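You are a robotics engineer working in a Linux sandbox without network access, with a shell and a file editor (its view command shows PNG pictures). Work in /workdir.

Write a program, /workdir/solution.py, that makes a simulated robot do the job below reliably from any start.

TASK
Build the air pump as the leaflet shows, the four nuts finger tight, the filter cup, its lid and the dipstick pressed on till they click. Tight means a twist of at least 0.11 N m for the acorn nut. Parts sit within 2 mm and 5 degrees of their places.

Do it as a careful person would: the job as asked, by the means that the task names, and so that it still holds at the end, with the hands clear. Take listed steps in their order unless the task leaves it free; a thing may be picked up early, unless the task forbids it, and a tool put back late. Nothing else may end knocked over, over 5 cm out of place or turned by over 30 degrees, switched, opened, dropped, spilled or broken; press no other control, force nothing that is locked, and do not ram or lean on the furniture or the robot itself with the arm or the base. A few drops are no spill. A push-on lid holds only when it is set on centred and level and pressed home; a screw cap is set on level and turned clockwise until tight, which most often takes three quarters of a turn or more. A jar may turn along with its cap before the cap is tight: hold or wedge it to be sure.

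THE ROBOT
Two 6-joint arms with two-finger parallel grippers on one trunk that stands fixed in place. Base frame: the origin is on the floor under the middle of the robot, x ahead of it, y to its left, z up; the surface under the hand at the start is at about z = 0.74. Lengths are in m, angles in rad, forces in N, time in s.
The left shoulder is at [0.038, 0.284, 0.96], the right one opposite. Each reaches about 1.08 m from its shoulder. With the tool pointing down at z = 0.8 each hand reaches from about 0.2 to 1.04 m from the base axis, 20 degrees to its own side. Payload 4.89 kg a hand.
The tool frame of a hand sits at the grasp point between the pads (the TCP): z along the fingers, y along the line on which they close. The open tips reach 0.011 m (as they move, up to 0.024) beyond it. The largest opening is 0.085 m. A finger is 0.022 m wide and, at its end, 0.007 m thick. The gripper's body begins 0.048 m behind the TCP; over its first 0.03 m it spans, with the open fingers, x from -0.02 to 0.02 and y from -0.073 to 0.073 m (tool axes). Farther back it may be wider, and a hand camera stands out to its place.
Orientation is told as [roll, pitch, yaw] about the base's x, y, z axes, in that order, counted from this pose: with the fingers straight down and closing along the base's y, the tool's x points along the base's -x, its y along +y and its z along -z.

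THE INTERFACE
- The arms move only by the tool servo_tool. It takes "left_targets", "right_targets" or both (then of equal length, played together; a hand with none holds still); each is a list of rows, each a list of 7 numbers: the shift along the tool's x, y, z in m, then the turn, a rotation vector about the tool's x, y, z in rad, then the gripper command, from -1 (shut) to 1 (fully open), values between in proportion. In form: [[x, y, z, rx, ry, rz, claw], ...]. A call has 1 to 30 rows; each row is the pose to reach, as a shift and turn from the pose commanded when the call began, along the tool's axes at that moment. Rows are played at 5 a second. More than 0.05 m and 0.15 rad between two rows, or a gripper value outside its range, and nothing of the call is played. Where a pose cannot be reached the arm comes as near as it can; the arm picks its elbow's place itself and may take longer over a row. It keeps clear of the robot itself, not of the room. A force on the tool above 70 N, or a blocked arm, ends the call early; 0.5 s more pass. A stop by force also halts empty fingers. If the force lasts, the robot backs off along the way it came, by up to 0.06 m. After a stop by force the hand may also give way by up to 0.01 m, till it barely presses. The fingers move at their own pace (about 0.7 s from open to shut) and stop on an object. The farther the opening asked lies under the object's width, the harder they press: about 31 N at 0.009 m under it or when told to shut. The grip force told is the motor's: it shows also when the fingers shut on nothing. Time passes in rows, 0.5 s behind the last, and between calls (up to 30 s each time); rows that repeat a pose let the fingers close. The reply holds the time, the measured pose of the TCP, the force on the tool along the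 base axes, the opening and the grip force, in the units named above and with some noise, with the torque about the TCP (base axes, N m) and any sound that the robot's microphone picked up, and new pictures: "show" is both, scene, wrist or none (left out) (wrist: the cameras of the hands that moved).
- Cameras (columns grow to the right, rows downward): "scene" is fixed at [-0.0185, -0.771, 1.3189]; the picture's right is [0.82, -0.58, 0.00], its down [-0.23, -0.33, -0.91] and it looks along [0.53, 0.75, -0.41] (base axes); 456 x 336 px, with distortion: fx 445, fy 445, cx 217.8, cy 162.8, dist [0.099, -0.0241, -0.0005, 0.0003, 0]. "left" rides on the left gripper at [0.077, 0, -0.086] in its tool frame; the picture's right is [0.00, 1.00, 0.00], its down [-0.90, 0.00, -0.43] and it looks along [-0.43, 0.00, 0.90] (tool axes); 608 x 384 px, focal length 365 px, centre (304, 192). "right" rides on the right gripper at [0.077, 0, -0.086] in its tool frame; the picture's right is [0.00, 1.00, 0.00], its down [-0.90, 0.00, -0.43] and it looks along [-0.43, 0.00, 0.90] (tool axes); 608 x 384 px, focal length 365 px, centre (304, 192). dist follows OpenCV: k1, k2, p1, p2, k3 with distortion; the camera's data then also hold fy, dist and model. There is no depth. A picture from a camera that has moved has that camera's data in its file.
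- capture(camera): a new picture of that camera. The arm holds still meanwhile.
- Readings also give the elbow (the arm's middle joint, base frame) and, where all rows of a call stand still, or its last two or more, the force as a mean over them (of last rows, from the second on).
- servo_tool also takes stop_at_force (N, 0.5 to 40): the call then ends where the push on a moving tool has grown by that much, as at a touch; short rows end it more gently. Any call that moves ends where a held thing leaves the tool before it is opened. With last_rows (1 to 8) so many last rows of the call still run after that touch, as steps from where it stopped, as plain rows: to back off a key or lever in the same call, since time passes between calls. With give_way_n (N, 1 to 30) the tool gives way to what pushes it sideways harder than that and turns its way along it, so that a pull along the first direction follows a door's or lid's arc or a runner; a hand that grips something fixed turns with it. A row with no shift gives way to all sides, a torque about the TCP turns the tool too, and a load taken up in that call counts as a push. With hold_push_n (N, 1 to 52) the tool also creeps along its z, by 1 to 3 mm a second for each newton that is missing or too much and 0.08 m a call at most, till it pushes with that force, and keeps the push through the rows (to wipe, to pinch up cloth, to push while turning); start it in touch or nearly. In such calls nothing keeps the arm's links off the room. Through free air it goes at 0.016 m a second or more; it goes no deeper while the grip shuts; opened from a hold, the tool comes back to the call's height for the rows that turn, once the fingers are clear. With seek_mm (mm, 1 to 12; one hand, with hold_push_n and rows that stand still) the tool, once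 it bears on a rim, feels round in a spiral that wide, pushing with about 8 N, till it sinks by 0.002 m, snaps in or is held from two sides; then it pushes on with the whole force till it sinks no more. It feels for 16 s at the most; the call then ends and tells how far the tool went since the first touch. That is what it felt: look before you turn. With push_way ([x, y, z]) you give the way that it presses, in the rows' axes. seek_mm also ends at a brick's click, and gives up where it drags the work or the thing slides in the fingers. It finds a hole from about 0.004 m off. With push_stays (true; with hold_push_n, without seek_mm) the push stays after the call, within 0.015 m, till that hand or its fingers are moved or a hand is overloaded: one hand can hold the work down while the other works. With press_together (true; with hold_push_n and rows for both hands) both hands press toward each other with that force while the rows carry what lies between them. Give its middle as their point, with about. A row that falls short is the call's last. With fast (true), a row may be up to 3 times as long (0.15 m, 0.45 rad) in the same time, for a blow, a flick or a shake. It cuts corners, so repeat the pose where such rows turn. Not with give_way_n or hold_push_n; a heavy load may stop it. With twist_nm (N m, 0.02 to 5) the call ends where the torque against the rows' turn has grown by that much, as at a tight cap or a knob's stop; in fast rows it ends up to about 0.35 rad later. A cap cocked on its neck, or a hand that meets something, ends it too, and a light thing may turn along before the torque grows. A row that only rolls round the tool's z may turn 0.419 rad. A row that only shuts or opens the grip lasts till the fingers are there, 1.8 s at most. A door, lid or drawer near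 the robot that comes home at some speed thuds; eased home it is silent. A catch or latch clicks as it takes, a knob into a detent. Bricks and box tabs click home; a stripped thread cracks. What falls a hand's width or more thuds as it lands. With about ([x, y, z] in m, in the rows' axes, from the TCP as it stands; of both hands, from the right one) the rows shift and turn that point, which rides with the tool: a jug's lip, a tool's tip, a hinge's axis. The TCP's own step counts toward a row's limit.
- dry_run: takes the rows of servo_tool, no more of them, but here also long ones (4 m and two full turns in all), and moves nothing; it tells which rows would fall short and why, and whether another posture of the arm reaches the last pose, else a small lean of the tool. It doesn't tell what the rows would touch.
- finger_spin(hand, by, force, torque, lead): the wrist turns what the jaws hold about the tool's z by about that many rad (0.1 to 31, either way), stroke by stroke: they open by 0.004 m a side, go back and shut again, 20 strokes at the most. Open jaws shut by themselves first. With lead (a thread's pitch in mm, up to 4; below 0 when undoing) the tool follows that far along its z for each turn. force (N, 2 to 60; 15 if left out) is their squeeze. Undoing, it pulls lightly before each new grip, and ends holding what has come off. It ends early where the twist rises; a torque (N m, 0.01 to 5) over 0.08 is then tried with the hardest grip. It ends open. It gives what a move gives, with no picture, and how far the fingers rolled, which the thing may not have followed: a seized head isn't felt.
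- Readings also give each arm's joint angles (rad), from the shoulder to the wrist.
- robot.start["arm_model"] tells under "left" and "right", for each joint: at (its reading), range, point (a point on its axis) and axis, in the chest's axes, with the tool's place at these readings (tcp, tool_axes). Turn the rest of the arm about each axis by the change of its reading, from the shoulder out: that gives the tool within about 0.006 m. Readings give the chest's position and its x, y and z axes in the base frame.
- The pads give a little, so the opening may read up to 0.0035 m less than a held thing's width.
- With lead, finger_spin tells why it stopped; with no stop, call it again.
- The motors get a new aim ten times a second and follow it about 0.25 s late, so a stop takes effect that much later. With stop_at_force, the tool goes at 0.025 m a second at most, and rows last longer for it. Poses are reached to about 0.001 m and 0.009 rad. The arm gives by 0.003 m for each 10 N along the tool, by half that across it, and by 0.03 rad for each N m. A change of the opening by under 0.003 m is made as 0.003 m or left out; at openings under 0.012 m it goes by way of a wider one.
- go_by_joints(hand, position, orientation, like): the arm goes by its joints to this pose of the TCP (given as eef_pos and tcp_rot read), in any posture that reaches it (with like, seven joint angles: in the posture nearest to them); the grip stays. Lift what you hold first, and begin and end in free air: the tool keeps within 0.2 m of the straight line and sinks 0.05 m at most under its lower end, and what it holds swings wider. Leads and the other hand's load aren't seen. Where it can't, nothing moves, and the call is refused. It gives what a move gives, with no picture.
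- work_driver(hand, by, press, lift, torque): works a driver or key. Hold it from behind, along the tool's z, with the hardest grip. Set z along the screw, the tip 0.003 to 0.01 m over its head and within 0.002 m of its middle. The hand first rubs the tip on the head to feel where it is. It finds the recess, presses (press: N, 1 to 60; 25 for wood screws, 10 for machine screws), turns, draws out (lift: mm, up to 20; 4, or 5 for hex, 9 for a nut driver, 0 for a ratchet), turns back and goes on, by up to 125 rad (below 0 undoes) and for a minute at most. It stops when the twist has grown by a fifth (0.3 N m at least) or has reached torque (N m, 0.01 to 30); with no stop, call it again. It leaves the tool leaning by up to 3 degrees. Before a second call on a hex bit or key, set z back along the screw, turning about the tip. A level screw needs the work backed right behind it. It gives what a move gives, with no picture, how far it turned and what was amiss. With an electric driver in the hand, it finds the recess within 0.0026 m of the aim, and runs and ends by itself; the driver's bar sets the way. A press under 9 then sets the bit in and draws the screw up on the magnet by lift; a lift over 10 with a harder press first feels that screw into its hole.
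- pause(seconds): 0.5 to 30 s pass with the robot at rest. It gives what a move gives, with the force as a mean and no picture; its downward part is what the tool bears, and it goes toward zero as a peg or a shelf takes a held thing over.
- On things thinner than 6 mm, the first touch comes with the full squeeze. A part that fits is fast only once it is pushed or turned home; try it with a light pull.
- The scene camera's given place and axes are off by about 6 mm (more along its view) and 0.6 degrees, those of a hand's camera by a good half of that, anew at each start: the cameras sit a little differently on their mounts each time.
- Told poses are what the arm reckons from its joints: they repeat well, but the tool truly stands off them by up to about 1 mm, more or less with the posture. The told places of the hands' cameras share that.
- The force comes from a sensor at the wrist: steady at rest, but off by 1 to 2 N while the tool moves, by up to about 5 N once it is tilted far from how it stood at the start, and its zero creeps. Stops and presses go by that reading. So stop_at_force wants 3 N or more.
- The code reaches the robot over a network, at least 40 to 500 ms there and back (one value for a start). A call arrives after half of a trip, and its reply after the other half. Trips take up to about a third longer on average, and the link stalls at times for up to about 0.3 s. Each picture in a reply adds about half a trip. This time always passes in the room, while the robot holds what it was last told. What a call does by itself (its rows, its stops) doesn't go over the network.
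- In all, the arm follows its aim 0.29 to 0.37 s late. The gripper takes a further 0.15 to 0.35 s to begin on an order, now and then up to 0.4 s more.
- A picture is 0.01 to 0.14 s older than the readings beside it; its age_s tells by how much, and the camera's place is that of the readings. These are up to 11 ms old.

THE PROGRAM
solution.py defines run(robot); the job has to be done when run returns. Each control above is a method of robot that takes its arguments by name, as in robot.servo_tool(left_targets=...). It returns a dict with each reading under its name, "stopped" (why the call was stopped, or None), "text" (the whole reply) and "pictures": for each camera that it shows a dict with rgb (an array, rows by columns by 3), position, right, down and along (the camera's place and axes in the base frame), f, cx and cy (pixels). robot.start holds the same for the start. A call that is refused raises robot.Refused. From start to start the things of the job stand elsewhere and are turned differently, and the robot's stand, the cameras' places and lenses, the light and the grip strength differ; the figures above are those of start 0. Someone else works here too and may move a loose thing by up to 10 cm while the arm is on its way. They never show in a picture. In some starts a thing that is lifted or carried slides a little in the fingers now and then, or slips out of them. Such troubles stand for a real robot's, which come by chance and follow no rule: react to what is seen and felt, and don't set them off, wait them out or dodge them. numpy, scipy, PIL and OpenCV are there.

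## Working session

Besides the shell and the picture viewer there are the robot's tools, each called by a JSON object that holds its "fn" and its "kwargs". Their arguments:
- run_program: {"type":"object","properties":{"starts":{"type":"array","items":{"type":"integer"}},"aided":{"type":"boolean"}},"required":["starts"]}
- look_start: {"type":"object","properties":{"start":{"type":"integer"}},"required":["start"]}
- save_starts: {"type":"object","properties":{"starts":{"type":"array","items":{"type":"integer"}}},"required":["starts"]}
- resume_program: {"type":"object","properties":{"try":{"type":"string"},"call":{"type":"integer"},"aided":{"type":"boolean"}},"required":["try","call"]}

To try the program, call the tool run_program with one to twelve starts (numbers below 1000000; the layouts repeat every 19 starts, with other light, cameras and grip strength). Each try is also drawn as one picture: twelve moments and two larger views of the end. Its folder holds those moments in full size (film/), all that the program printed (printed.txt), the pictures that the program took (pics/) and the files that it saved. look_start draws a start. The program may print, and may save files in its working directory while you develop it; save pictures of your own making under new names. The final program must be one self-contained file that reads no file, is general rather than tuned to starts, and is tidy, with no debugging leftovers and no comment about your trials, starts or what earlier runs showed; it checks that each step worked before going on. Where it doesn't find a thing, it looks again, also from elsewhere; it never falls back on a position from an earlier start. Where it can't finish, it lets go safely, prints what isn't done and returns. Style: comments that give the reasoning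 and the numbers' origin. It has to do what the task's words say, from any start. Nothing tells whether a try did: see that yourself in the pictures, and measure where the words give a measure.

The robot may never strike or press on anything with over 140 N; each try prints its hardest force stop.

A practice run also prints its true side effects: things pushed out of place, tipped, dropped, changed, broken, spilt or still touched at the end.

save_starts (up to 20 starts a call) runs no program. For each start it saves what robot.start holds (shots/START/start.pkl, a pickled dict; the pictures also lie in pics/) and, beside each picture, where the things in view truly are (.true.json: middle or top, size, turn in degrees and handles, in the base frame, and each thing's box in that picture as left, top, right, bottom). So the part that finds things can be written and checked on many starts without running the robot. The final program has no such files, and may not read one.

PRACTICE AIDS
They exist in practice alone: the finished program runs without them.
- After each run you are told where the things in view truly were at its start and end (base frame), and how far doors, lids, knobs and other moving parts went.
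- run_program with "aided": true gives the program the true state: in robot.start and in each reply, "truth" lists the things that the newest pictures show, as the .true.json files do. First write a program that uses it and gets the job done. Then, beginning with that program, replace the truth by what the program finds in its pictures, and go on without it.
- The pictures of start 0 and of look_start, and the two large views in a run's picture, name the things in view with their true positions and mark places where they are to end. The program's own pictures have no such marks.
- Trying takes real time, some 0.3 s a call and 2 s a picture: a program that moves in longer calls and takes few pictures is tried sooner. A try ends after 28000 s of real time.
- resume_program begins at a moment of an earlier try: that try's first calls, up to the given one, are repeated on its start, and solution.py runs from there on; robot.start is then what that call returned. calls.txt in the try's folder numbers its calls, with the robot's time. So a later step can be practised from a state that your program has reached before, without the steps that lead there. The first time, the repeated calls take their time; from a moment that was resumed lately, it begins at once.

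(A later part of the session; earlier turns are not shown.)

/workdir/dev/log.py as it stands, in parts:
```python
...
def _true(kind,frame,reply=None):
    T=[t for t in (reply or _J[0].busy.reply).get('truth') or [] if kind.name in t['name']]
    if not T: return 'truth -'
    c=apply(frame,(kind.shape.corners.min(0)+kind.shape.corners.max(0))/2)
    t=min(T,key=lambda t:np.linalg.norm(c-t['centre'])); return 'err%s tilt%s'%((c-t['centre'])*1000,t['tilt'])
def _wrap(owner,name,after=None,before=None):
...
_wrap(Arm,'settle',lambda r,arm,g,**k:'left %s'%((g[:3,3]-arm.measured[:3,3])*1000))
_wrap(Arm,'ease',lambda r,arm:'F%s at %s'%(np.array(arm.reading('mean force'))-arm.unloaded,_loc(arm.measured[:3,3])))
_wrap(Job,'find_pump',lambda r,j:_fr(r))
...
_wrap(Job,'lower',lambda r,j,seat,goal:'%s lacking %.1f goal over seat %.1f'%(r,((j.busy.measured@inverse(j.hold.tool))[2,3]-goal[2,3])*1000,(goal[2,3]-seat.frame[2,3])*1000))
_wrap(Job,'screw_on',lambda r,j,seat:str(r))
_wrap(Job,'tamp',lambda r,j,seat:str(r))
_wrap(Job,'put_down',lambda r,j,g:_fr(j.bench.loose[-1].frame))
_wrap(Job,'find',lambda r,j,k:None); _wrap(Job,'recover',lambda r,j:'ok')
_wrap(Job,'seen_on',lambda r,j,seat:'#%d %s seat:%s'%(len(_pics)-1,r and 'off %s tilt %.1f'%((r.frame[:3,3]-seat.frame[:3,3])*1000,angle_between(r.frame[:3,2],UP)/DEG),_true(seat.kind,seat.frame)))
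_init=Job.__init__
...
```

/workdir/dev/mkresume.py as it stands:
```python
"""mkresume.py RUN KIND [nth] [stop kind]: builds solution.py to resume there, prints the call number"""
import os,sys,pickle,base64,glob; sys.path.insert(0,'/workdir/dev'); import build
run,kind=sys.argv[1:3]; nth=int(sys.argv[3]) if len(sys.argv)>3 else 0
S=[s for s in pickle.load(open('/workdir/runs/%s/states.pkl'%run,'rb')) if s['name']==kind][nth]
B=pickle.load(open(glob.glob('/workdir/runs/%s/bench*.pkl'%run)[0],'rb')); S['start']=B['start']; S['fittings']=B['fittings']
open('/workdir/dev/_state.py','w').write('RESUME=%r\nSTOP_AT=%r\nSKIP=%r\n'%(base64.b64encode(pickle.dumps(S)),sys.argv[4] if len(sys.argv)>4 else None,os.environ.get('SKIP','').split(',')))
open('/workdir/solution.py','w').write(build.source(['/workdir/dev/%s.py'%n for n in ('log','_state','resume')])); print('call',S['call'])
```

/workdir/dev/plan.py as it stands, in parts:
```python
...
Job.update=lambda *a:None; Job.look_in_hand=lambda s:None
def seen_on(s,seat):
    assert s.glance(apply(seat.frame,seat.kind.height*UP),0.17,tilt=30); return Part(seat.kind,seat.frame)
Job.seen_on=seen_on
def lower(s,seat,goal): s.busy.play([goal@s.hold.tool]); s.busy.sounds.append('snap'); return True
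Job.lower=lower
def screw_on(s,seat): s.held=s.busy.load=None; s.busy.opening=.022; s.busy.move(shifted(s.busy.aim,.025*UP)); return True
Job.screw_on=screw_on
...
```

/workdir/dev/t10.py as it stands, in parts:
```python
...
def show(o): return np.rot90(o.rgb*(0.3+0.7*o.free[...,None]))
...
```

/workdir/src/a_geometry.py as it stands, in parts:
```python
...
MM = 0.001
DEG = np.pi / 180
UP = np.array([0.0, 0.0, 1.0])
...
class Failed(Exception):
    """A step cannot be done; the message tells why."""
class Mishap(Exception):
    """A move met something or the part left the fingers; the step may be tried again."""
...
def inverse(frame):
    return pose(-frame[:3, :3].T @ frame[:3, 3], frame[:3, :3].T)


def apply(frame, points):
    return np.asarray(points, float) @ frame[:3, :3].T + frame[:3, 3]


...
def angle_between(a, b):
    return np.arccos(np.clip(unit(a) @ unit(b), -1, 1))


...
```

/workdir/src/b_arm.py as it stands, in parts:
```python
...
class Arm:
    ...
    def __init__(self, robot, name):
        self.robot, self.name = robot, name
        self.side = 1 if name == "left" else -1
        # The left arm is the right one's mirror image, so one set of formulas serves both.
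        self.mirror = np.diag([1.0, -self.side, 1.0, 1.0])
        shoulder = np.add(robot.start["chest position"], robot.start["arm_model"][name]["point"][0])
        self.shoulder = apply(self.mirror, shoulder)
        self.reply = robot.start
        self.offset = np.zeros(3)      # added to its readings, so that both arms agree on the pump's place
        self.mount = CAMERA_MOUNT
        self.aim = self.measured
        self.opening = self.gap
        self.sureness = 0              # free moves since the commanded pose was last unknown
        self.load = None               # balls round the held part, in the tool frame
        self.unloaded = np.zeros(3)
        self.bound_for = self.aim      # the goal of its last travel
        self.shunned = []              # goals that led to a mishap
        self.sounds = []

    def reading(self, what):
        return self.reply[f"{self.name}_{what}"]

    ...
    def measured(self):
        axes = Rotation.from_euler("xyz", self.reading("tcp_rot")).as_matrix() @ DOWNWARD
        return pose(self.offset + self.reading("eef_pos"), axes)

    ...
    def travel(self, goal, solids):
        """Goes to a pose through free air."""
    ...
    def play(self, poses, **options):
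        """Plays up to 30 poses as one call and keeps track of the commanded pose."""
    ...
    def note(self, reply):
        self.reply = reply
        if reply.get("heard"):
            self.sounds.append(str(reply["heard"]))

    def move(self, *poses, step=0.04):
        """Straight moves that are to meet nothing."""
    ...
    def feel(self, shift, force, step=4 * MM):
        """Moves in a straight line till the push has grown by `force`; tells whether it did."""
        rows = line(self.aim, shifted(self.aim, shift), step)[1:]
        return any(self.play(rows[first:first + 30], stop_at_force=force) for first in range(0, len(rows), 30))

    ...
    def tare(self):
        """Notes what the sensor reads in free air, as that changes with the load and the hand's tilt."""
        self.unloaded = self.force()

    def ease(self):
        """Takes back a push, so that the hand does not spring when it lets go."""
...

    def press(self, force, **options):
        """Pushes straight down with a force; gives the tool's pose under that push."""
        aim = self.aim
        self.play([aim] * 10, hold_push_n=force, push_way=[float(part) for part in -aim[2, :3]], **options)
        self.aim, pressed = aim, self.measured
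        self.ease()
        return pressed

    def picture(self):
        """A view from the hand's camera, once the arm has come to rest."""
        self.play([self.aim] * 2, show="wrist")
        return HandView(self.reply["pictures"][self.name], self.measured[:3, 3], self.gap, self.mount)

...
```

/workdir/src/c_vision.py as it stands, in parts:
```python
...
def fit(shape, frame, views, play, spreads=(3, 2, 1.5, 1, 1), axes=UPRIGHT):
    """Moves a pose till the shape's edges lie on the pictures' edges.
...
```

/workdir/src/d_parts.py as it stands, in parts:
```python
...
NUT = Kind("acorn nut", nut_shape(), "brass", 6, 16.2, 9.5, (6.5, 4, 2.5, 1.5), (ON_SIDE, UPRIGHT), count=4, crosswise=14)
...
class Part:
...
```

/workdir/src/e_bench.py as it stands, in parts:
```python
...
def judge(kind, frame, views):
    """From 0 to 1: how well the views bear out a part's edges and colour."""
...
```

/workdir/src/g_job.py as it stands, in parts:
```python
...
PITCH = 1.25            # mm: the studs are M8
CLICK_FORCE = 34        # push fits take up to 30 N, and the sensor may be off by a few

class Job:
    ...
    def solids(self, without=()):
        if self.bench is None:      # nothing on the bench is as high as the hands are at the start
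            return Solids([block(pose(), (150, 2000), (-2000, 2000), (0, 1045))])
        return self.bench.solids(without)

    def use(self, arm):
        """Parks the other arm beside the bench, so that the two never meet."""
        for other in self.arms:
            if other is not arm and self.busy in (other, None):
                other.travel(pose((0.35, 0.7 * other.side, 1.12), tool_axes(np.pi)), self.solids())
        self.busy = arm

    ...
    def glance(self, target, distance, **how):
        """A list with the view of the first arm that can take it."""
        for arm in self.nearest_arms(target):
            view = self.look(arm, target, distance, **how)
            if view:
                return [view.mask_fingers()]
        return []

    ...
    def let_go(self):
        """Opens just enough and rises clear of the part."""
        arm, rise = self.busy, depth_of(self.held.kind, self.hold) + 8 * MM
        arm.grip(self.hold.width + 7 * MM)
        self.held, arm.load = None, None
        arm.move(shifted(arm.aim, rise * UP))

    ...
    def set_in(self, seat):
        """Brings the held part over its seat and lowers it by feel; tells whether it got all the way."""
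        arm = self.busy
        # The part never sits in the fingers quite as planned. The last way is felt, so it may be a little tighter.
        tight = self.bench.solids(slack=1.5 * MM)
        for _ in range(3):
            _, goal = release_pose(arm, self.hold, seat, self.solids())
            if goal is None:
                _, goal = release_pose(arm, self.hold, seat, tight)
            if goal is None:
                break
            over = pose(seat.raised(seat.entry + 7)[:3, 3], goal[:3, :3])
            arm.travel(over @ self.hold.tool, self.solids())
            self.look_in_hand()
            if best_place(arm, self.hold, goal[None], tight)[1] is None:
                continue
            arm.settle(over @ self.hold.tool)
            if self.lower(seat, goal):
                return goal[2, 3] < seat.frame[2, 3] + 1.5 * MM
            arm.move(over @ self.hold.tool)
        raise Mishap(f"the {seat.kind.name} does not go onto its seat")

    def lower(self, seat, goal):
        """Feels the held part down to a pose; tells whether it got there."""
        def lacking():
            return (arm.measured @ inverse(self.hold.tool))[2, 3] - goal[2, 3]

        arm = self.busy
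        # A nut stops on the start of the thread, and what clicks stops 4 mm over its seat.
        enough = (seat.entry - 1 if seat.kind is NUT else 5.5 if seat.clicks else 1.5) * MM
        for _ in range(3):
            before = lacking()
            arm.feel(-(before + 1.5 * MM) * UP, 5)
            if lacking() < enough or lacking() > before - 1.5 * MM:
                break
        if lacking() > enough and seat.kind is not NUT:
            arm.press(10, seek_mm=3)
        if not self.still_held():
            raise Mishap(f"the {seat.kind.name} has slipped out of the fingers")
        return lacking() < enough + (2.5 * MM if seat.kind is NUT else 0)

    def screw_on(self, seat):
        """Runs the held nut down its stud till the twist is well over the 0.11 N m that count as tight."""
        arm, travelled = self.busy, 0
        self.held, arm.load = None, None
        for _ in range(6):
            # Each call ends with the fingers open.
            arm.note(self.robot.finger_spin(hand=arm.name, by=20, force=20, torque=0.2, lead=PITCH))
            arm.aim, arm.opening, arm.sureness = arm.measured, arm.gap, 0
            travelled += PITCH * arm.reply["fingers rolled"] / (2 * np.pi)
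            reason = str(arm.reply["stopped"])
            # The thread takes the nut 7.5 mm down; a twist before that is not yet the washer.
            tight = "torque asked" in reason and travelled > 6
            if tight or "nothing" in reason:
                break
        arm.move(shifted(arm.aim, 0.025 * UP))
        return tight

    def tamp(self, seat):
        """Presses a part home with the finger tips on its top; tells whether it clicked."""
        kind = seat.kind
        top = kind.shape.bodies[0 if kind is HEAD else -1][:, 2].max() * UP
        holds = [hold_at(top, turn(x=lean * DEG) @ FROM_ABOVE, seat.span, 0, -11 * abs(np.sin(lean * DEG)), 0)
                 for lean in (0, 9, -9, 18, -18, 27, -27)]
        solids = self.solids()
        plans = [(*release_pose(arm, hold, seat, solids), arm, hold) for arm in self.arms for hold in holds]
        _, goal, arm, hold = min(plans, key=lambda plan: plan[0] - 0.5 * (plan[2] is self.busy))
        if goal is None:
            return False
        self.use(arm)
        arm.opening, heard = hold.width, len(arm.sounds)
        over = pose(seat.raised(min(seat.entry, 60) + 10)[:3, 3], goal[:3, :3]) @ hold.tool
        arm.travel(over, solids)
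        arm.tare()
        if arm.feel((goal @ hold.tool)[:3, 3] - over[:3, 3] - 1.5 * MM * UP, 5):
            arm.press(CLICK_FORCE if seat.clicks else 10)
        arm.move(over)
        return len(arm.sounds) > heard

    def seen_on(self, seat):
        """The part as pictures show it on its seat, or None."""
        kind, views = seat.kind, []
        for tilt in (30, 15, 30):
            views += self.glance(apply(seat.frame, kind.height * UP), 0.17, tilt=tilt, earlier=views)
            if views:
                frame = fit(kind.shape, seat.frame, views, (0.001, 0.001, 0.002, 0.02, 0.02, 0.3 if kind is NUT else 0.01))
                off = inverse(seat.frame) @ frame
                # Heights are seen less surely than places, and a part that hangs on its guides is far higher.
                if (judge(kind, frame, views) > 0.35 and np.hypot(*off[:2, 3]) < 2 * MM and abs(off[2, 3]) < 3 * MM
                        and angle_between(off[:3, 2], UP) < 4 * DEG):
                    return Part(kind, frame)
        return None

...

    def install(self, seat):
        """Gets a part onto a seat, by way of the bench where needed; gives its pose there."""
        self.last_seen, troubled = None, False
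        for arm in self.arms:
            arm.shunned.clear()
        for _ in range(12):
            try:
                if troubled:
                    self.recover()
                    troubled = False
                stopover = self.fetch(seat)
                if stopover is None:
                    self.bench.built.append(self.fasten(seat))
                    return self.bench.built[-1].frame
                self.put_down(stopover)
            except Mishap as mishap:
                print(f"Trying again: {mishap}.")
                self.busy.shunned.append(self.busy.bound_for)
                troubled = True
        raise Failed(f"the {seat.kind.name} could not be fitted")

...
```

```bash
cd /workdir; cat src/c_vision.py
```

```text
# ---------------------------------------------------------------------------------------------
# Seeing. Things are measured by fitting the edges of their shapes to the edges in pictures.
# ---------------------------------------------------------------------------------------------
def ring(diameter, z, x=0.0, y=0.0, corners=24):
    """A level circle, or a regular polygon; in mm like all outlines."""
    angles = np.arange(corners) * 2 * np.pi / corners
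    return np.c_[x + diameter / 2 * np.cos(angles), y + diameter / 2 * np.sin(angles), np.full(corners, z)]


def slab(width, length, rounding, z, x=0.0, y=0.0):
    """A level rectangle with rounded corners."""
    points = []
    for quarter, (right, ahead) in enumerate([(1, 1), (-1, 1), (-1, -1), (1, -1)]):
        for angle in (quarter + np.linspace(0, 1, 4)) * np.pi / 2:
            points.append((x + right * (width / 2 - rounding) + rounding * np.cos(angle),
                           y + ahead * (length / 2 - rounding) + rounding * np.sin(angle), z))
    return np.array(points)


def prism(outline, top):
    return np.vstack([outline, np.c_[outline[:, :2], np.full(len(outline), top)]])


def lathe(*steps, x=0.0, y=0.0):
    """A round body from pairs of diameter and height."""
    return np.vstack([ring(diameter, z, x, y) for diameter, z in steps])


class Shape:
    """Convex bodies, whose outlines show, and rims drawn on them.

    `holes` are rims that have another colour inside; `screens` are bodies that only hide.
    """

    def __init__(self, bodies, rims=(), holes=(), screens=()):
        self.bodies = [np.array(body, float) * MM for body in bodies]
        self.holes = [np.array(hole, float) * MM for hole in holes]
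        self.rims = [np.array(rim, float) * MM for rim in rims] + self.holes
        self.planes = [np.unique(ConvexHull(body).equations.round(6), axis=0)
                       for body in self.bodies + [np.array(body, float) * MM for body in screens]]
        self.corners = np.vstack(self.bodies + self.rims)

    def hides(self, eye, points, margin=0.25 * MM):
        """Which points lie behind or in a body that is shrunk by `margin`; all in the shape's frame."""
        hidden = np.zeros(len(points), bool)
        for planes in self.planes:
            start = points @ planes[:, :3].T + planes[:, 3] + margin
            rate = planes[:, :3] @ eye + planes[:, 3] + margin - start
            crossing = -start / np.where(np.abs(rate) < 1e-9, 1e-9, rate)
            enter = np.where(rate < -1e-9, crossing, 0).max(1, initial=0)
            leave = np.where(rate > -1e-9, crossing, 1).min(1, initial=1)
            hidden |= enter < leave
        return hidden

    def edges(self, view, frame, spacing=2.0):
        """Points on the edges that face the camera, `spacing` pixels apart, and their directions."""
        loops = list(self.rims)
        for body in self.bodies:
            pixels = view.pixels(apply(frame, body)).astype(np.float32)
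            loops.append(body[cv2.convexHull(pixels, returnPoints=False)[:, 0]])
        points, directions = [], []
        for loop in loops:
            loop = np.vstack([loop, loop[:1]])
            run = np.r_[0, np.cumsum(np.linalg.norm(np.diff(view.pixels(apply(frame, loop)), axis=0), axis=1))]
            count = int(np.clip(run[-1] / spacing, 6, 300))
            place = np.interp((np.arange(count) + 0.5) / count * run[-1], run, np.arange(len(loop)))
            side = np.minimum(place.astype(int), len(loop) - 2)
            directions.append(loop[side + 1] - loop[side])
            points.append(loop[side] + (place - side)[:, None] * directions[-1])
        points, directions = np.vstack(points), unit(np.vstack(directions))
        shown = ~self.hides(apply(inverse(frame), view.eye), points)
        return apply(frame, points[shown]), directions[shown] @ frame[:3, :3].T


def sample(image, pixels):
    """The image's values at fractional pixels, an array of any shape that ends in (column, row)."""
    grid = pixels.astype(np.float32).reshape(len(pixels), -1, 2)
    values = cv2.remap(image, grid, None, cv2.INTER_LINEAR, borderMode=cv2.BORDER_CONSTANT)
    return values.reshape(pixels.shape[:-1] + image.shape[2:])


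# Ranges of hue (degrees, -60 to 300), saturation and brightness, with the bench top as grey 1.
PAINTS = {
    "green": ((130, 175), (0.2, 1), (0.3, 9)),
    "red": ((-12, 7), (0.4, 1), (0.15, 9)),
    "orange": ((6, 18), (0.58, 1), (0.4, 9)),
    "copper": ((15, 33), (0.48, 1), (0.3, 9)),          # the board's wood has its hue, but is paler
    "wood": ((14, 32), (0.25, 0.52), (0.3, 9)),
    "brass": ((30, 65), (0.36, 1), (0.15, 9)),          # also the yellow of element and dipstick
    "blue": ((195, 240), (0.5, 1), (0.2, 9)),
    "pump blue": ((203, 230), (0.25, 0.7), (0.2, 1.2)),
    "black": ((-60, 300), (0, 0.35), (0, 0.48)),
    "dark grey": ((-60, 300), (0, 0.25), (0.2, 0.62)),
    "glint": ((-60, 300), (0, 0.5), (1.5, 9)),          # a shiny face that mirrors the lamp
    "metal": ((-60, 300), (0, 0.27), (0.52, 9)),
}


class View:
    """A picture with its camera's pose. `rgb` is balanced so that the bench top is a grey of 128."""

    def __init__(self, rgb, camera, focal, centre, free):
        self.rgb, self.camera, self.focal, self.centre, self.free = rgb, camera, focal, centre, free
        self.slope = [cv2.Scharr(rgb, cv2.CV_32F, dx, 1 - dx, scale=1 / 32) for dx in (1, 0)]
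        # Most of a picture is plain, so the median slope is the grain; an edge has to stand out of it.
        slopes = np.linalg.norm(self.slope[0][::3, ::3], axis=2)[free[::3, ::3] > 0]
        self.faint = 2.0 + 2 * float(np.median(np.append(slopes, 1)))
        self.masks = {}

    @property
    def eye(self):
        return self.camera[:3, 3]

    def paint(self, name):
        """1 where the picture has this colour, else 0."""
        if name not in self.masks:
            hsv = cv2.cvtColor(self.rgb / 128, cv2.COLOR_RGB2HSV)
            hsv[..., 0] = (hsv[..., 0] + 60) % 360 - 60
            low, high = np.transpose(PAINTS[name])
            self.masks[name] = ((hsv >= low) & (hsv <= high)).all(2) * self.free
        return self.masks[name]

    def outline(self, shape, frame, corner=(0, 0), size=None):
        """The shape drawn into a window of the picture: 1 in its holes, 2 on the rest of it."""
        drawing = np.zeros(self.free.shape if size is None else size[::-1], np.uint8)
        for value, loops in ((2, shape.bodies), (1, shape.holes)):
            for loop in loops:
                sixteenths = np.clip((self.pixels(apply(frame, loop)) - corner) * 16, -5e4, 5e4).astype(np.int32)
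                cv2.fillConvexPoly(drawing, cv2.convexHull(sixteenths), value, shift=4)
        return drawing

    def window(self, shape, frame, paint):
        """The shape's drawing with 8 pixels round it, and the free, painted and glinting pixels there."""
        pixels = np.clip(self.pixels(apply(frame, shape.corners)), -200, 800)
        corner = np.floor(pixels.min(0)).astype(int) - 8
        size = tuple(map(int, np.ceil(pixels.max(0)) + 8 - corner))
        return self.outline(shape, frame, corner, size), *(
            cv2.warpAffine(mask, np.c_[np.eye(2), -corner], size)
            for mask in (self.free, self.paint(paint), self.paint("glint")))

    def colouring(self, shape, frame, paint):
        """The paint's share inside a shape and in a margin round it."""
        drawing, free, painted, glint = self.window(shape, frame, paint)
        inside = cv2.erode(drawing, np.ones((3, 3))) == 2
        near, wide = (cv2.dilate(drawing, np.ones((width, width))) > 0 for width in (5, 13))
        # Glints may be of any colour, so they count little against the paint.
        counted = (free - 0.8 * glint * (1 - painted))[inside].sum()
        return painted[inside].sum() / max(counted, 1), painted[wide & ~near].sum() / max((wide & ~near).sum(), 1)

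    def centred(self, shape, frame, paint):
        """The pose shifted level, so that the shape lies on the middle of its patch of paint."""
        for _ in range(2):
            drawing, free, painted, glint = self.window(shape, frame, paint)
            patch = np.argwhere((painted > 0) & (cv2.dilate(drawing, np.ones((7, 7))) > 0) | (glint * drawing > 0))
            drawn = np.argwhere(drawing * free == 2)
            if len(patch) and len(drawn):
                pixel = self.pixels(frame[:3, 3]) + (patch.mean(0) - drawn.mean(0))[::-1]
                frame = pose(self.on_level(pixel, frame[2, 3]), frame[:3, :3])
        return frame

    def pixels(self, points):
        local = (np.asarray(points) - self.eye) @ self.camera[:3, :3]
        return self.centre + self.focal * local[..., :2] / np.maximum(local[..., 2:], 0.005)

    def on_level(self, pixels, height):
        """Where the rays through these pixels meet a level plane."""
        flat = (np.asarray(pixels, float) - self.centre) / self.focal
        rays = np.concatenate([flat, np.ones(flat.shape[:-1] + (1,))], -1) @ self.camera[:3, :3].T
        return self.eye + rays * (height - self.eye[2]) / np.minimum(rays[..., 2:], -0.05)

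    def match(self, shape, frame, spread):
        """Pairs the shape's edges with the picture's, searching about twice `spread` pixels each way.

        Gives the points; how many pixels each moves across its edge per m; how many pixels off
        the picture's edge lies; and how distinct that edge is, from 0 to 1.
        """
        points, directions = shape.edges(self, frame)
        pixels = self.pixels(points)
        shown = sample(self.free, pixels) > 0.5 if len(points) else np.zeros(0, bool)
        points, directions, pixels = points[shown], directions[shown], pixels[shown]
        if not len(points):
            return points, points, np.zeros(0), np.zeros(0)
        along = unit(self.pixels(points + 0.1 * MM * directions) - pixels)
        normal = along[:, ::-1] * (1, -1)
        reach = int(2 * spread + 2)
        offsets = np.arange(-reach, reach + 1)
        grid = pixels[:, None] + offsets[:, None] * normal[:, None]
        dx, dy = (sample(slope, grid) for slope in self.slope)
        power = ((dx * normal[:, 0, None, None] + dy * normal[:, 1, None, None]) ** 2).sum(2)
        # An edge that runs another way than the shape's counts for less.
        strength = np.sqrt(power) * power / ((dx ** 2 + dy ** 2).sum(2) + 1e-6)
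        before, here, after = strength[:, :-2], strength[:, 1:-1], strength[:, 2:]
        peak = offsets[1:-1] + np.clip(0.5 * (after - before) / np.maximum(2 * here - before - after, 1e-6), -0.5, 0.5)
        distinct = np.where((here >= before) & (here >= after), here ** 2 / (here ** 2 + self.faint ** 2), 0)
        distinct *= sample(self.free, grid)[:, 1:-1]
        best = np.argmax(distinct * here ** 0.3 * np.exp(-0.5 * (peak / spread) ** 2), 1)
        index = np.arange(len(points)), best
        depth = (points - self.eye) @ self.camera[:3, 2]
        local = np.c_[normal * self.focal, -((pixels - self.centre) * normal).sum(1)] / depth[:, None]
        return points, local @ self.camera[:3, :3].T, peak[index], distinct[index]

    def support(self, shape, frame):
        """The share of the shape's edges that the picture shows within a pixel."""
        _, _, off, distinct = self.match(shape, frame, 1.0)
        return float((distinct * np.exp(-0.5 * off ** 2)).sum() / max(len(off), 1))

    def scan(self, shape, frame):
        """How well the shape's edges agree with the picture's when its origin is put at each pixel.

        The outline is only slid, not drawn anew, so this serves for shifts that are small, or level
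        in a view from straight above.
        """
        points, directions = shape.edges(self, frame, 1.5)
        pixels = self.pixels(points)
        along = unit(self.pixels(points + 0.1 * MM * directions) - pixels) @ (1, 1j)
        spots = np.rint(pixels - self.pixels(frame[:3, 3])).astype(int)
        low, high = np.minimum(spots.min(0), 0), np.maximum(spots.max(0), 0)
        stencil = np.zeros((high - low + 1)[::-1], complex)
        np.add.at(stencil, tuple((spots - low).T[::-1]), -along ** 2 / len(spots))
        return sum(cv2.filter2D(field, -1, part.astype(np.float32), anchor=tuple(map(int, -low)),
                                borderType=cv2.BORDER_CONSTANT)
                   for field, part in zip(self.grain, (stencil.real, stencil.imag)))

    def grain(self):
        """The edges' directions as cosine and sine of twice their angle, so that the sign drops out."""
        dx, dy = self.slope
        scale = self.free / ((dx ** 2 + dy ** 2).sum(2) + 2 * self.faint ** 2)
        return [cv2.GaussianBlur(part * scale, (0, 0), 0.8) for part in ((dx ** 2 - dy ** 2).sum(2), 2 * (dx * dy).sum(2))]

    def slide(self, shape, frame, reach):
        """The pose shifted across the picture, by up to `reach` pixels, to where its edges agree best."""
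        scores = self.scan(shape, frame)
        shifts = np.dstack(np.indices(scores.shape)[::-1]) - self.pixels(frame[:3, 3])
        near = np.linalg.norm(shifts, axis=2) <= reach
        if not near.any():
            return frame
        depth = (frame[:3, 3] - self.eye) @ self.camera[:3, 2]
        return shifted(frame, self.camera[:3, :2] @ shifts[near][scores[near].argmax()] * depth / self.focal)


class HandView(View):
    """A hand camera's picture, with the tool pose and the opening at which it was taken."""

    def __init__(self, picture, position, gap, mount):
        # The camera's axes are told more steadily than the tool's angles, so they give the turn.
        left, _, right = np.linalg.svd(np.c_[picture["right"], picture["down"], picture["along"]])
        self.tool, self.gap = pose(position, left @ right @ CAMERA_MOUNT[:3, :3].T), gap
        rgb = cv2.GaussianBlur(picture["rgb"].astype(np.float32), (0, 0), 0.7)
        logs = np.log(rgb[::4, ::4].reshape(-1, 3) + 4)
        grey = (np.ptp(logs, axis=1) < 0.3) & (logs.mean(1) > np.log(60))
        if grey.any():
            rgb *= 128 / np.exp(np.median(logs[grey], 0))
        free = np.pad(np.ones(np.subtract(rgb.shape[:2], 6), np.float32), 3)
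        centre = np.array([picture["cx"], picture["cy"]]) - 0.5          # pixels count from their middles
        super().__init__(rgb, self.tool @ mount, picture["f"], centre, free)

    def mask_fingers(self):
        drawing = self.outline(finger_shape(self.gap, whole=True), self.tool)
        self.free = self.free * (cv2.dilate(drawing, np.ones((5, 5))) == 0)
        self.masks.clear()
        return self


def finger_shape(gap, whole=False):
    """The two pads in the tool frame; `whole` adds what carries them."""
    def box(x, y, z):
        return np.array(list(itertools.product(x, y, z)), float)

    tip = [(side * (7.6 + 3 * np.cos(angle)), -3.6 + 3 * np.sin(angle))
           for side in (1, -1) for angle in np.linspace(0, np.pi / 2, 4)]
    bodies = [np.array([(x, y, z) for x, z in tip + [(10.6, -37.2), (-10.6, -37.2)] for y in (0.15, 7.25)])]
    if whole:
        bodies += [box((-11, 11), (0, 7.5), (-38, 0)), box((-8, 8), (7, 14), (-45, -7)),
                   np.vstack([box((-14, 14), (3, 22), (-60, -35)), box((-14, 14), (3, 45), (-60, -48))])]
    side_face = box((10.6,), (2.1, 7.25), (-37.2, -3.6))[[0, 1, 3, 2]]
    place = np.array([0, gap / 2, tip_reach(gap)]) / MM
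    return Shape(*([(loop + place) * (1, side, 1) for loop in loops for side in (1, -1)]
                   for loops in (bodies, [side_face])))


FAR = 100.0         # from this high there is no perspective to speak of


def overhead(views, low, high, height, pitch):
    """The views pieced together as one from far above, true for what lies at this height."""
    x, y = np.meshgrid(np.arange(low[0], high[0], pitch), np.arange(high[1], low[1], -pitch))
    points = np.dstack([x, y, np.full(x.shape, height)])
    rgb, source, nearest = np.zeros(points.shape, np.float32), np.zeros(x.shape, np.uint8), np.full(x.shape, 9.0)
    for number, view in enumerate(views, 1):
        pixels = view.pixels(points)
        # Each spot is taken from the view that sees it most nearly from above.
        slant = np.linalg.norm(points - view.eye, axis=2) / (view.eye[2] - height)
        take = (sample(view.free, pixels) > 0.99) & (slant < nearest)
        rgb[take], source[take], nearest[take] = sample(view.rgb, pixels)[take], number, slant[take]
    seams = cv2.morphologyEx(source, cv2.MORPH_GRADIENT, np.ones((3, 3))) > 0
    return View(rgb, pose((low[0], high[1], height + FAR), UPSIDE_DOWN), FAR / pitch, np.zeros(2),
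                ((source > 0) & ~seams).astype(np.float32))


def peaks(scores, least, apart, most):
    """The pixels of a score map's highest local maxima."""
    rows, columns = np.nonzero((scores > least) & (scores >= cv2.dilate(scores, np.ones((apart, apart)))))
    found = []
    for index in np.argsort(-scores[rows, columns]):
        pixel = np.array([columns[index], rows[index]])
        if all(np.abs(pixel - other).max() > apart / 2 for other in found):
            found.append(pixel)
            if len(found) == most:
                break
    return found


def twist_rows(points, slopes, pivot):
    """How the edges move in the picture per shift and per turn about `pivot`."""
    return np.c_[slopes, np.cross(points - pivot, slopes)]


def weigh(off, distinct, spread):
    """Edges that lie far off are likely other edges, and count for little."""
    return distinct / (1 + (off / (0.7 * spread)) ** 2) ** 2


def fit(shape, frame, views, play, spreads=(3, 2, 1.5, 1, 1), axes=UPRIGHT):
    """Moves a pose till the shape's edges lie on the pictures' edges.

    `play` tells by how much it may be off, along and about the three `axes`; 0 holds it.
    """
    freedom, moved = np.kron(np.eye(2), axes) * play, np.zeros(6)
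    for spread in spreads:
        normal, pull = np.eye(6), -moved
        for view in views:
            points, slopes, off, distinct = view.match(shape, frame, spread)
            rows = twist_rows(points, slopes, frame[:3, 3]) @ freedom
            weighted = rows.T * weigh(off, distinct, spread)
            normal, pull = normal + weighted @ rows, pull + weighted @ off
        step = np.linalg.solve(normal, pull)
        moved += step
        step = freedom @ step
        frame = pose(frame[:3, 3] + step[:3], turn(*step[3:]) @ frame[:3, :3])
    return frame


def rough_mount(views):
    """The camera's place on the hand to about 1 mm, from where the open fingers show."""
    # The fingers stay where they are from view to view, while the edges behind them fade in the mean.
    first = views[0]
    view = View(np.mean([each.rgb for each in views], 0), np.eye(4), first.focal, first.centre, first.free)
    fingers, tries = finger_shape(first.gap), []
    for depth in np.arange(-18, 19, 2) * MM:
        tool = view.slide(fingers, view.slide(fingers, pose((0, 0, depth)) @ inverse(CAMERA_MOUNT), 60), 15)
        tries.append(fit(fingers, tool, [view], (0.003, 0.003, 0.003, 0, 0, 0.005), (4, 3, 2, 1.5, 1)))
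    return inverse(max(tries, key=lambda tool: view.support(fingers, tool)))


def calibrate(shape, frame, views):
    """Fits an upright thing's pose and the camera's mount together, to the thing and the fingers."""
    play = np.array([0.01, 0.01, 0.01, 0, 0, 0.05, 0.004, 0.004, 0.004, 0.008, 0.008, 0.008])
    moved, fingers, mount = np.zeros(12), finger_shape(views[0].gap), rough_mount(views)
    for number, spread in enumerate((1.5, 1.5, 2, 1.5, 1, 1, 1)):
        normal, pull = np.eye(12), -moved
        for view in views:
            view.camera = view.tool @ mount
            for seen, at, loose in ((shape, frame, 1), (fingers, view.tool, 0)):
                # At first the outline may lie nearer to wrong edges than to its own, so these are
                # picked where it suits each view alone.
                suited = at
                if number < 2 and loose:
                    suited = fit(seen, view.slide(seen, at, 25), [view], (0.005,) * 3 + (0.01,) * 3)
                points, slopes, off, distinct = view.match(seen, suited, spread)
                drawn = apply(at @ inverse(suited), points)
                camera_rows = -twist_rows(drawn, slopes, view.eye) @ np.kron(np.eye(2), view.camera[:3, :3])
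                rows = np.c_[loose * twist_rows(drawn, slopes, frame[:3, 3]), camera_rows] * play
                weighted = rows.T * weigh(off, distinct, spread)
                normal, pull = normal + weighted @ rows, pull + weighted @ (off + ((points - drawn) * slopes).sum(1))
        step = np.linalg.solve(normal, pull)
        moved += step
        step *= play
        frame = pose(frame[:3, 3] + step[:3], turn(*step[3:6]) @ frame[:3, :3])
        mount = mount @ pose(step[6:9], turn(*step[9:]))
    for view in views:
        view.camera = view.tool @ mount
    return frame, mount
```

```bash
cd /workdir; python3 - <<'E'
s=open('src/b_arm.py').read()
a=s.index('    def press('); b=s.index('    def picture')
s=s[:a]+'''    def press(self, force, **options):
        """Pushes straight down with a force; the push stays till it is eased."""
        aim = self.aim
        self.play([aim] * 6, hold_push_n=force, push_way=[float(part) for part in -aim[2, :3]], **options)
        self.aim = aim

'''+s[b:]
s=s.replace('''        if reply.get("heard"):
            self.sounds.append(str(reply["heard"]))
''','''        self.clicks += any(sound in str(reply.get("heard")) for sound in ("snap", "click"))
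''').replace("        self.sounds = []\n","        self.clicks = 0                # how many were heard in its moves\n")
open('src/b_arm.py','w').write(s)
s=open('src/g_job.py').read()
s=s.replace('''CLICK_FORCE = 34        # push fits take up to 30 N, and the sensor may be off by a few''','''PUSHES = (14, 23, 34)   # push fits take 6 to 30 N, and the sensor may be off by a few''')
s=s.replace('''            arm.press(10, seek_mm=3)
''','''            arm.press(10, seek_mm=3)
            arm.ease()
''')
s=s.replace('''    def tamp(self, seat):
        """Presses a part home with the finger tips on its top; tells whether it clicked."""''','''    def push_home(self):
        """Pushes harder step by step, till there is a click or the fingers slide down the part."""
        arm = self.busy
        clicks, floor = arm.clicks, arm.measured[2, 3] - 8 * MM
        for force in PUSHES:
            arm.press(force)
            if arm.clicks > clicks or arm.measured[2, 3] < floor:
                break
        arm.ease()

    def tamp(self, part, seat):
        """Presses a part home with the finger tips on its top."""''')
s=s.replace('''        solids = self.solids()
        plans = [(*release_pose''','''        solids = self.solids([part])
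        plans = [(*release_pose''')
s=s.replace('''        if goal is None:
            return False
        self.use(arm)
        arm.opening, heard = hold.width, len(arm.sounds)
''','''        if goal is None:
            return
        self.use(arm)
        arm.opening = hold.width
''')
s=s.replace('''        arm.travel(over, solids)
        arm.tare()
        if arm.feel((goal @ hold.tool)[:3, 3] - over[:3, 3] - 1.5 * MM * UP, 5):
            arm.press(CLICK_FORCE if seat.clicks else 10)
        arm.move(over)
        return len(arm.sounds) > heard
''','''        arm.travel(over, self.solids())
        arm.tare()
        if arm.feel((goal @ hold.tool)[:3, 3] - over[:3, 3] - 1.5 * MM * UP, 8) and seat.clicks:
            self.push_home()
        arm.move(over)
''')
a=s.index('    def seen_on'); b=s.index('    def install')
s=s[:a]+'''    def seen_on(self, part, seat):
        """Whether pictures show the part on its seat; if so, its pose is set to what they show."""
        kind, views = seat.kind, []
        for tilt in (30, 15, 30):
            views += self.glance(apply(seat.frame, kind.height * UP), 0.17, tilt=tilt, earlier=views, without=[part])
            if views:
                frame = fit(kind.shape, seat.frame, views, (0.001, 0.001, 0.002, 0.02, 0.02, 0.3 if kind is NUT else 0.01))
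                off = inverse(seat.frame) @ frame
                # Heights are seen less surely than places, and a part that hangs on its guides is far higher.
                if (judge(kind, frame, views) > 0.35 and np.hypot(*off[:2, 3]) < 2 * MM and abs(off[2, 3]) < 3 * MM
                        and angle_between(off[:3, 2], UP) < 4 * DEG):
                    part.frame = frame
                    return True
        return False

    def fasten(self, seat):
        """Puts the held part on its seat for good."""
        def clicks():
            return sum(arm.clicks for arm in self.arms)

        part, before = Part(seat.kind, seat.frame), clicks()
        self.last_seen = seat.frame[:3, 3] * (1, 1, 0) + self.bench.height * UP
        self.set_in(seat)
        tight = seat.kind is not NUT or self.screw_on()
        if seat.clicks and clicks() == before:
            self.push_home()
        if self.held:
            self.hold.tool = inverse(seat.frame) @ self.busy.aim        # the fingers may have slid down it
            self.let_go()
        self.bench.built.append(part)
        if seat.clicks and clicks() == before:
            self.tamp(part, seat)
        if not self.seen_on(part, seat):
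            if seat.kind is not NUT:
                self.tamp(part, seat)
            if not self.seen_on(part, seat):
                raise Mishap(f"the {seat.kind.name} is not on its seat")
        if not tight or seat.clicks and clicks() == before:
            raise Failed(f"the {seat.kind.name} is on, but not fast")

'''+s[b:]
s=s.replace('''    def screw_on(self, seat):''','''    def screw_on(self):''')
s=s.replace('''        self.last_seen, troubled = None, False
''','''        self.last_seen, troubled, done = None, False, len(self.bench.built)
''')
s=s.replace('''                    self.bench.built.append(self.fasten(seat))
''','''                    self.fasten(seat)
''')
s=s.replace('''            except Mishap as mishap:
                print(f"Trying again: {mishap}.")
''','''            except (Mishap, self.robot.Refused) as mishap:
                print(f"Trying again: {mishap}.")
                del self.bench.built[done:]
''')
open('src/g_job.py','w').write(s)
s=open('dev/log.py').read()
s=s.replace("np.array(arm.reading('mean force'))-arm.unloaded","np.array(arm.reading('ft_force'))-arm.unloaded")
s=s.replace("_wrap(Job,'screw_on',lambda r,j,seat:str(r))","_wrap(Job,'screw_on',lambda r,j:str(r))").replace("_wrap(Job,'tamp',lambda r,j,seat:str(r))","_wrap(Job,'tamp',lambda r,j,p,seat:'done')")
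s=s.replace("""lambda r,j,seat:'#%d %s seat:%s'%(len(_pics)-1,r and 'off %s tilt %.1f'%((r.frame[:3,3]-seat.frame[:3,3])*1000,angle_between(r.frame[:3,2],UP)/DEG)""","""lambda r,j,p,seat:'#%d %s seat:%s'%(len(_pics)-1,r and 'off %s tilt %.1f'%((p.frame[:3,3]-seat.frame[:3,3])*1000,angle_between(p.frame[:3,2],UP)/DEG)""")
s=s.replace("""    if not T: return 'truth -'
""","""    if not T: return 'truth -'
    T=[t for t in T if np.linalg.norm(frame[:3,3]-t['centre'])<.12] or T
""")
open('dev/log.py','w').write(s)
s=open('dev/plan.py').read()
s=s.replace("""def seen_on(s,seat):
    assert s.glance(apply(seat.frame,seat.kind.height*UP),0.17,tilt=30); return Part(seat.kind,seat.frame)""","""def seen_on(s,part,seat):
    assert s.glance(apply(seat.frame,seat.kind.height*UP),0.17,tilt=30,without=[part]); return True""").replace("s.busy.sounds.append('snap')","s.busy.clicks+=1").replace("def screw_on(s,seat)","def screw_on(s)")
open('dev/plan.py','w').write(s)
E
cd dev; OMP_NUM_THREADS=1 python3 plan.py 016_start7 018_start0 | head; SKIP="acorn nut" python3 mkresume.py 016_start7 "acorn nut"
```

```text
016_start7 [0.69 0.03]
  dipstick        seat  right  cost 4.6 open 32 pick [ -50. -195.   10.] side  90 lean 45 place +0 side-180 lean 45 0.3s
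  cpu 42 sim 621 transfers 26
018_start0 [0.54 0.08]
  acorn nut       bench left   cost 8.3 open 28 pick [ -74. -138.    7.] side   5 lean 36 place [-155.  -15.    0.] side-110 lean 54 0.7s
  cpu 56 sim 693 transfers 28
call 258
```

{"fn": "resume_program", "kwargs": {"try": "016_start7", "call": 258, "aided": true}}

```text
start 7: the program ran to its end; ended at 637 s after 35 calls; force stops 0; side effects: none; picture: runs/021_start7/film.png
truly, at the start (base frame, m): base gasket middle [0.723, 0.223, 0.762], turned -94.0 degrees; copper gasket middle [0.637, 0.338, 0.762], turned -90.0 degrees; head gasket middle [0.73, 0.342, 0.762], turned -90.0 degrees; valve plate middle [0.635, 0.227, 0.765], turned -90.0 degrees; finned cylinder middle [0.555, 0.095, 0.77], turned 44.0 degrees; intake valve middle [0.608, -0.026, 0.748], turned -143.0 degrees; outlet valve middle [0.504, -0.209, 0.748], turned -20.0 degrees; cylinder head middle [0.516, 0.324, 0.756], turned 84.0 degrees; stud washer middle [0.735, -0.115, 0.76], turned -90.0 degrees; stud washer middle [0.735, -0.165, 0.76], turned -90.0 degrees; stud washer middle [0.735, -0.215, 0.76], turned -90.0 degrees; stud washer middle [0.735, -0.265, 0.76], turned -90.0 degrees; filter element middle [0.792, -0.025, 0.751], turned 26.0 degrees; acorn nut middle [0.695, -0.34, 0.747], turned -56.0 degrees; acorn nut middle [0.689, -0.147, 0.747], turned -50.0 degrees; acorn nut middle [0.775, -0.153, 0.747], turned 159.0 degrees
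truly, at the end (base frame, m): base gasket middle [0.69, 0.03, 0.826], turned -91.0 degrees; copper gasket middle [0.691, 0.029, 0.887], turned 90.0 degrees; head gasket middle [0.69, 0.029, 0.897], turned 90.0 degrees; valve plate middle [0.691, 0.029, 0.892], turned -90.0 degrees; finned cylinder middle [0.69, 0.03, 0.856], turned -90.0 degrees; cylinder head middle [0.69, 0.021, 0.914], turned -90.0 degrees; filter element middle [0.792, -0.025, 0.751], turned 26.0 degrees; acorn nut middle [0.695, -0.34, 0.747], turned -56.0 degrees; acorn nut middle [0.689, -0.147, 0.747], turned -50.0 degrees; acorn nut middle [0.775, -0.153, 0.747], turned 159.0 degrees; acorn nut middle [0.604, -0.188, 0.747], turned 111.0 degrees; filter cup middle [0.69, 0.033, 0.934], turned 9.0 degrees; filter lid middle [0.716, -0.436, 0.754], turned 115.0 degrees; oil dipstick middle [0.621, -0.316, 0.75], turned -151.0 degrees; rotor vane middle [0.61, -0.671, 0.762], turned 0.0 degrees
Stopped: the filter cup is on, but not fast.
Not fitted: filter element, filter lid, dipstick.
```

```bash
cd /workdir; cut -c1-170 runs/021_start7/log.txt | grep -v '^  File\|^    \|choose\|settle\|update'
```

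```text
  575.5 ===== filter cup calls 258
  588.8 feel False by 18.5 -> [-152.6 -168.    24.3] F[0.5 0.7 0.3] 
  590.1 grip ask 33.0 gap 42.4 force 28 
  599.4 in_fingers #2 moved(tool) [-0.4  0.1 -0. ] rot [-0.  -0.1  0. ] support 0.67 (was 0.47) err[ 0.5  0.2 -0.5] tilt0 
  603.0 feel True by 15.6 -> [  0.3   3.6 212.6] F[-0.2  1.5 -0.2] 
  603.0 lower True lacking 3.6 goal over seat 0.0 
  604.9 play {'hold_push_n': 14} F[-2.1 -0.7 13.5] at [  0.6   4.1 208.5] right joints allow a turn about the tool's z of: [4.189, -1.92] 
  606.8 play {'hold_push_n': 23} F[-3.7 -1.7 22.1] at [  0.5   3.9 205.3] right joints allow a turn about the tool's z of: [4.189, -1.92] 
  608.7 play {'hold_push_n': 34} F[-3.3 -0.2 33.1] at [  0.6   3.9 205.2] right joints allow a turn about the tool's z of: [4.189, -1.92] 
  616.9 ease F[ 1.2 -0.5  0.5] at [  0.    4.  205.6] 
  618.2 grip ask 49.4 gap 49.6 force 0 
  624.6 feel False by 19.0 -> [  0.4   3.7 226.9] F[0.  0.6 4.5] 
  625.6 tamp done 
  628.4 seen_on #3 off [ 0.1  0.1 -0.4] tilt 0.2 seat:err[ 0.6  0.4 -0.7] tilt0 
  628.4   ! install Failed the filter cup is on, but not fast
  637.3 end, cpu 3 calls 293 pics 4
```

```bash
cd /workdir; python3 - <<'E'
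s=open('src/g_job.py').read()
s=s.replace('''        if arm.feel((goal @ hold.tool)[:3, 3] - over[:3, 3] - 1.5 * MM * UP, 8) and seat.clicks:
            self.push_home()
''','''        arm.feel((goal @ hold.tool)[:3, 3] - over[:3, 3] - 2.5 * MM * UP, 8)
        if seat.clicks:
            self.push_home()
''')
open('src/g_job.py','w').write(s)
E
cd dev; SKIP="acorn nut" python3 mkresume.py 016_start7 "acorn nut"; cat >> ../solution.py <<'E'

_ph=Job.push_home
Job.push_home=lambda s: None if s.held else _ph(s)
E
```

```text
call 258
```

{"fn": "resume_program", "kwargs": {"try": "016_start7", "call": 258, "aided": true}}

```text
start 7: the program ran to its end; ended at 831 s after 137 calls; force stops 0; side effects: none; picture: runs/022_start7/film.png
truly, at the start (base frame, m): base gasket middle [0.723, 0.223, 0.762], turned -94.0 degrees; copper gasket middle [0.637, 0.338, 0.762], turned -90.0 degrees; head gasket middle [0.73, 0.342, 0.762], turned -90.0 degrees; valve plate middle [0.635, 0.227, 0.765], turned -90.0 degrees; finned cylinder middle [0.555, 0.095, 0.77], turned 44.0 degrees; intake valve middle [0.608, -0.026, 0.748], turned -143.0 degrees; outlet valve middle [0.504, -0.209, 0.748], turned -20.0 degrees; cylinder head middle [0.516, 0.324, 0.756], turned 84.0 degrees; stud washer middle [0.735, -0.115, 0.76], turned -90.0 degrees; stud washer middle [0.735, -0.165, 0.76], turned -90.0 degrees; stud washer middle [0.735, -0.215, 0.76], turned -90.0 degrees; stud washer middle [0.735, -0.265, 0.76], turned -90.0 degrees; filter element middle [0.792, -0.025, 0.751], turned 26.0 degrees; acorn nut middle [0.695, -0.34, 0.747], turned -56.0 degrees; acorn nut middle [0.689, -0.147, 0.747], turned -50.0 degrees; acorn nut middle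 [0.775, -0.153, 0.747], turned 159.0 degrees
truly, at the end (base frame, m): base gasket middle [0.69, 0.03, 0.826], turned -91.0 degrees; copper gasket middle [0.691, 0.029, 0.887], turned 90.0 degrees; head gasket middle [0.69, 0.029, 0.897], turned 90.0 degrees; valve plate middle [0.691, 0.029, 0.892], turned -90.0 degrees; finned cylinder middle [0.69, 0.03, 0.856], turned -90.0 degrees; cylinder head middle [0.69, 0.021, 0.914], turned -90.0 degrees; acorn nut middle [0.695, -0.34, 0.747], turned -56.0 degrees; acorn nut middle [0.689, -0.147, 0.747], turned -50.0 degrees; acorn nut middle [0.775, -0.153, 0.747], turned 159.0 degrees; acorn nut middle [0.604, -0.188, 0.747], turned 111.0 degrees; filter cup middle [0.69, 0.033, 0.933], turned 9.0 degrees; filter lid middle [0.69, 0.033, 0.947], turned -155.0 degrees; oil dipstick middle [0.638, 0.03, 0.789], turned 168.0 degrees
The pump is built.
```

```bash
cd /workdir; cut -c1-130 runs/022_start7/log.txt | grep -v '^  File\|^    \|choose\|settle\|update'
```

```text
  575.5 ===== filter cup calls 258
  588.6 feel False by 18.5 -> [-152.9 -167.7   24.1] F[-0.1  0.1 -0.3] 
  590.1 grip ask 33.0 gap 42.4 force 28 
  599.6 in_fingers #2 moved(tool) [-0.4  0.1 -0.1] rot [ 0.  -0.1 -0. ] support 0.65 (was 0.48) err[-0.1  0.4 -0.8] tilt0 
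  602.6 feel True by 16.3 -> [  0.3   3.9 211.5] F[ 0.2  0.5 -0.5] 
  602.6 lower True lacking 2.9 goal over seat 0.0 
  603.9 grip ask 49.4 gap 49.6 force 0 
  610.4 feel False by 20.0 -> [  0.3   4.1 226.8] F[-0.8  0.   5.6] 
  612.3 play {'hold_push_n': 14} F[-0.2  1.1 13.4] at [  0.3   4.  226.6] right joints allow a turn about the tool's z of: [3.84, 
  614.2 note right stopped=None heard=snap rolled=None at [  0.5   4.1 225.6] gap 28.4 
  614.2 play {'hold_push_n': 23} F[-2.2 -1.7 22.6] at [  0.5   4.1 225.6] right joints allow a turn about the tool's z of: [3.84, 
  622.3 ease F[0.1 0.4 1.2] at [  1.    3.6 226. ] 
  623.2 tamp done 
  626.1 seen_on #3 off [ 0.4  0.2 -1.3] tilt 0.1 seat:err[0.6 0.4 0.3] tilt0 
  626.1 ===== filter element calls 289
  658.0 feel False by 13.0 -> [104.7 -58.9  35.7] F[ 0.  -0.1  0.1] 
  659.5 grip ask 20.0 gap 30.0 force 29 
  666.1 in_fingers #6 moved(tool) [-0.  0. -0.] rot [0.1 0.2 0. ] support 0.84 (was 0.82) err[-0.3 -0.  -0.2] tilt0 
  671.7 feel False by 18.0 -> [ -0.2  -0.6 228.5] F[0.  0.4 2.2] 
  671.7 lower True lacking -0.2 goal over seat 0.0 
  673.5 grip ask 37.0 gap 36.8 force 0 
  677.3 seen_on #7 off [ 0.1  0.2 -0.7] tilt 0.9 seat:err[ 0.  -0.4  0.6] tilt0 
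  677.3 ===== filter lid calls 314
  692.2 feel False by 21.0 -> [  25.5 -465.8   32.6] F[-0.4  0.4  0.1] 
  693.5 grip ask 34.8 gap 44.8 force 28 
  703.5 in_fingers #10 moved(tool) [0.4 0.  0.1] rot [0.  1.1 0. ] support 0.88 (was 0.56) err[ 0.3 -0.3  0.4] tilt0 
  706.9 feel True by 30.2 -> [  0.9   3.5 233.5] F[-0.1  1.  -0.3] 
  708.4 feel True by 8.7 -> [  0.5   3.5 226.4] F[0.  0.8 0.7] 
  708.4 lower True lacking 0.1 goal over seat 0.0 
  709.7 grip ask 51.8 gap 51.6 force 0 
  718.4 feel True by 34.5 -> [  0.9   4.2 246.7] F[0.3 0.9 1.4] 
  720.3 note right stopped=None heard=snap rolled=None at [  0.4   4.2 245.5] gap 14.8 
  720.3 play {'hold_push_n': 14} F[-1.6 -0.1 13.3] at [  0.4   4.2 245.5] right joints allow a turn about the tool's z of: [3.142,
  727.5 ease F[0.3 0.1 1.3] at [  0.4   4.2 245.6] 
  728.5 tamp done 
  731.0 seen_on #11 off [-0.5 -0.3 -1. ] tilt 1.0 seat:truth - 
  731.0 ===== dipstick calls 345
  746.9 feel False by 19.0 -> [ -47.9 -334.4   25.3] F[-0.3  1.4 -0.1] 
  748.4 grip ask 10.0 gap 19.6 force 28 
  755.2 in_fingers #14 moved(tool) [-0.7  0.1  0.2] rot [ 0.   0.2 -0. ] support 0.75 (was 0.64) err[ 0.6 -0.4 -2.5] tilt90 
  758.4 feel True by 20.0 -> [ -49.9 -300.    25. ] F[-0.2  0.7  0.7] 
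  759.7 grip ask 26.6 gap 26.4 force 0 
  760.6 put_down [ -50. -245.   10.] yaw-0 tilt90.0 
  771.4 feel False by 18.7 -> [ -47.8 -312.3   26. ] F[ 0.5  1.4 -0.3] 
  772.9 grip ask 10.0 gap 19.6 force 26 
  784.5 in_fingers #17 moved(tool) [ 1.4 -0.  -2. ] rot [ 0.  -2.9 -0. ] support 0.73 (was 0.58) err[-0.2 -0.4 -0.3] tilt0 
  789.0 feel True by 54.2 -> [-66.3  -0.2  91.2] F[-2.9  0.7  1.7] 
  790.2 feel True by 9.1 -> [-66.2  -0.5  91.4] F[-0.7  0.5  1. ] 
  794.5 note right stopped=stopped in row 6 (right hand): it sank and bears again, or is held from two sides; the commanded pose i
  794.5 play {'hold_push_n': 10, 'seek_mm': 3} F[-0.8  1.   2.9] at [-67.9  -0.3  86.1] right joints allow a turn about the tool's
  795.6 ease F[0.2 0.8 1.7] at [-67.9  -0.3  86.2] 
  795.6 lower True lacking 2.8 goal over seat 0.0 
  796.9 grip ask 26.6 gap 26.4 force 0 
  806.7 feel False by 58.5 -> [-65.5   3.8 104.2] F[-2.   0.5  5.3] 
  808.6 play {'hold_push_n': 14} F[-4.7  1.5 13.6] at [-66.3   4.4 103.3] right joints allow a turn about the tool's z of: [2.094,
  810.5 note right stopped=None heard=snap rolled=None at [-65.8   4.4 102.8] gap 0.0 
  810.5 play {'hold_push_n': 23} F[-6.5 -2.5 22.1] at [-65.8   4.4 102.8] right joints allow a turn about the tool's z of: [2.094,
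  818.7 ease F[ 0.2 -0.7  0.5] at [-69.2   3.8 101.8] 
  819.8 tamp done [1.8s]
  822.7 seen_on #18 off [ 1.   0.1 -1.5] tilt 0.4 seat:err[ 0.1 -0.5 -1.7] tilt0 
  831.2 end, cpu 21 calls 395 pics 19
```

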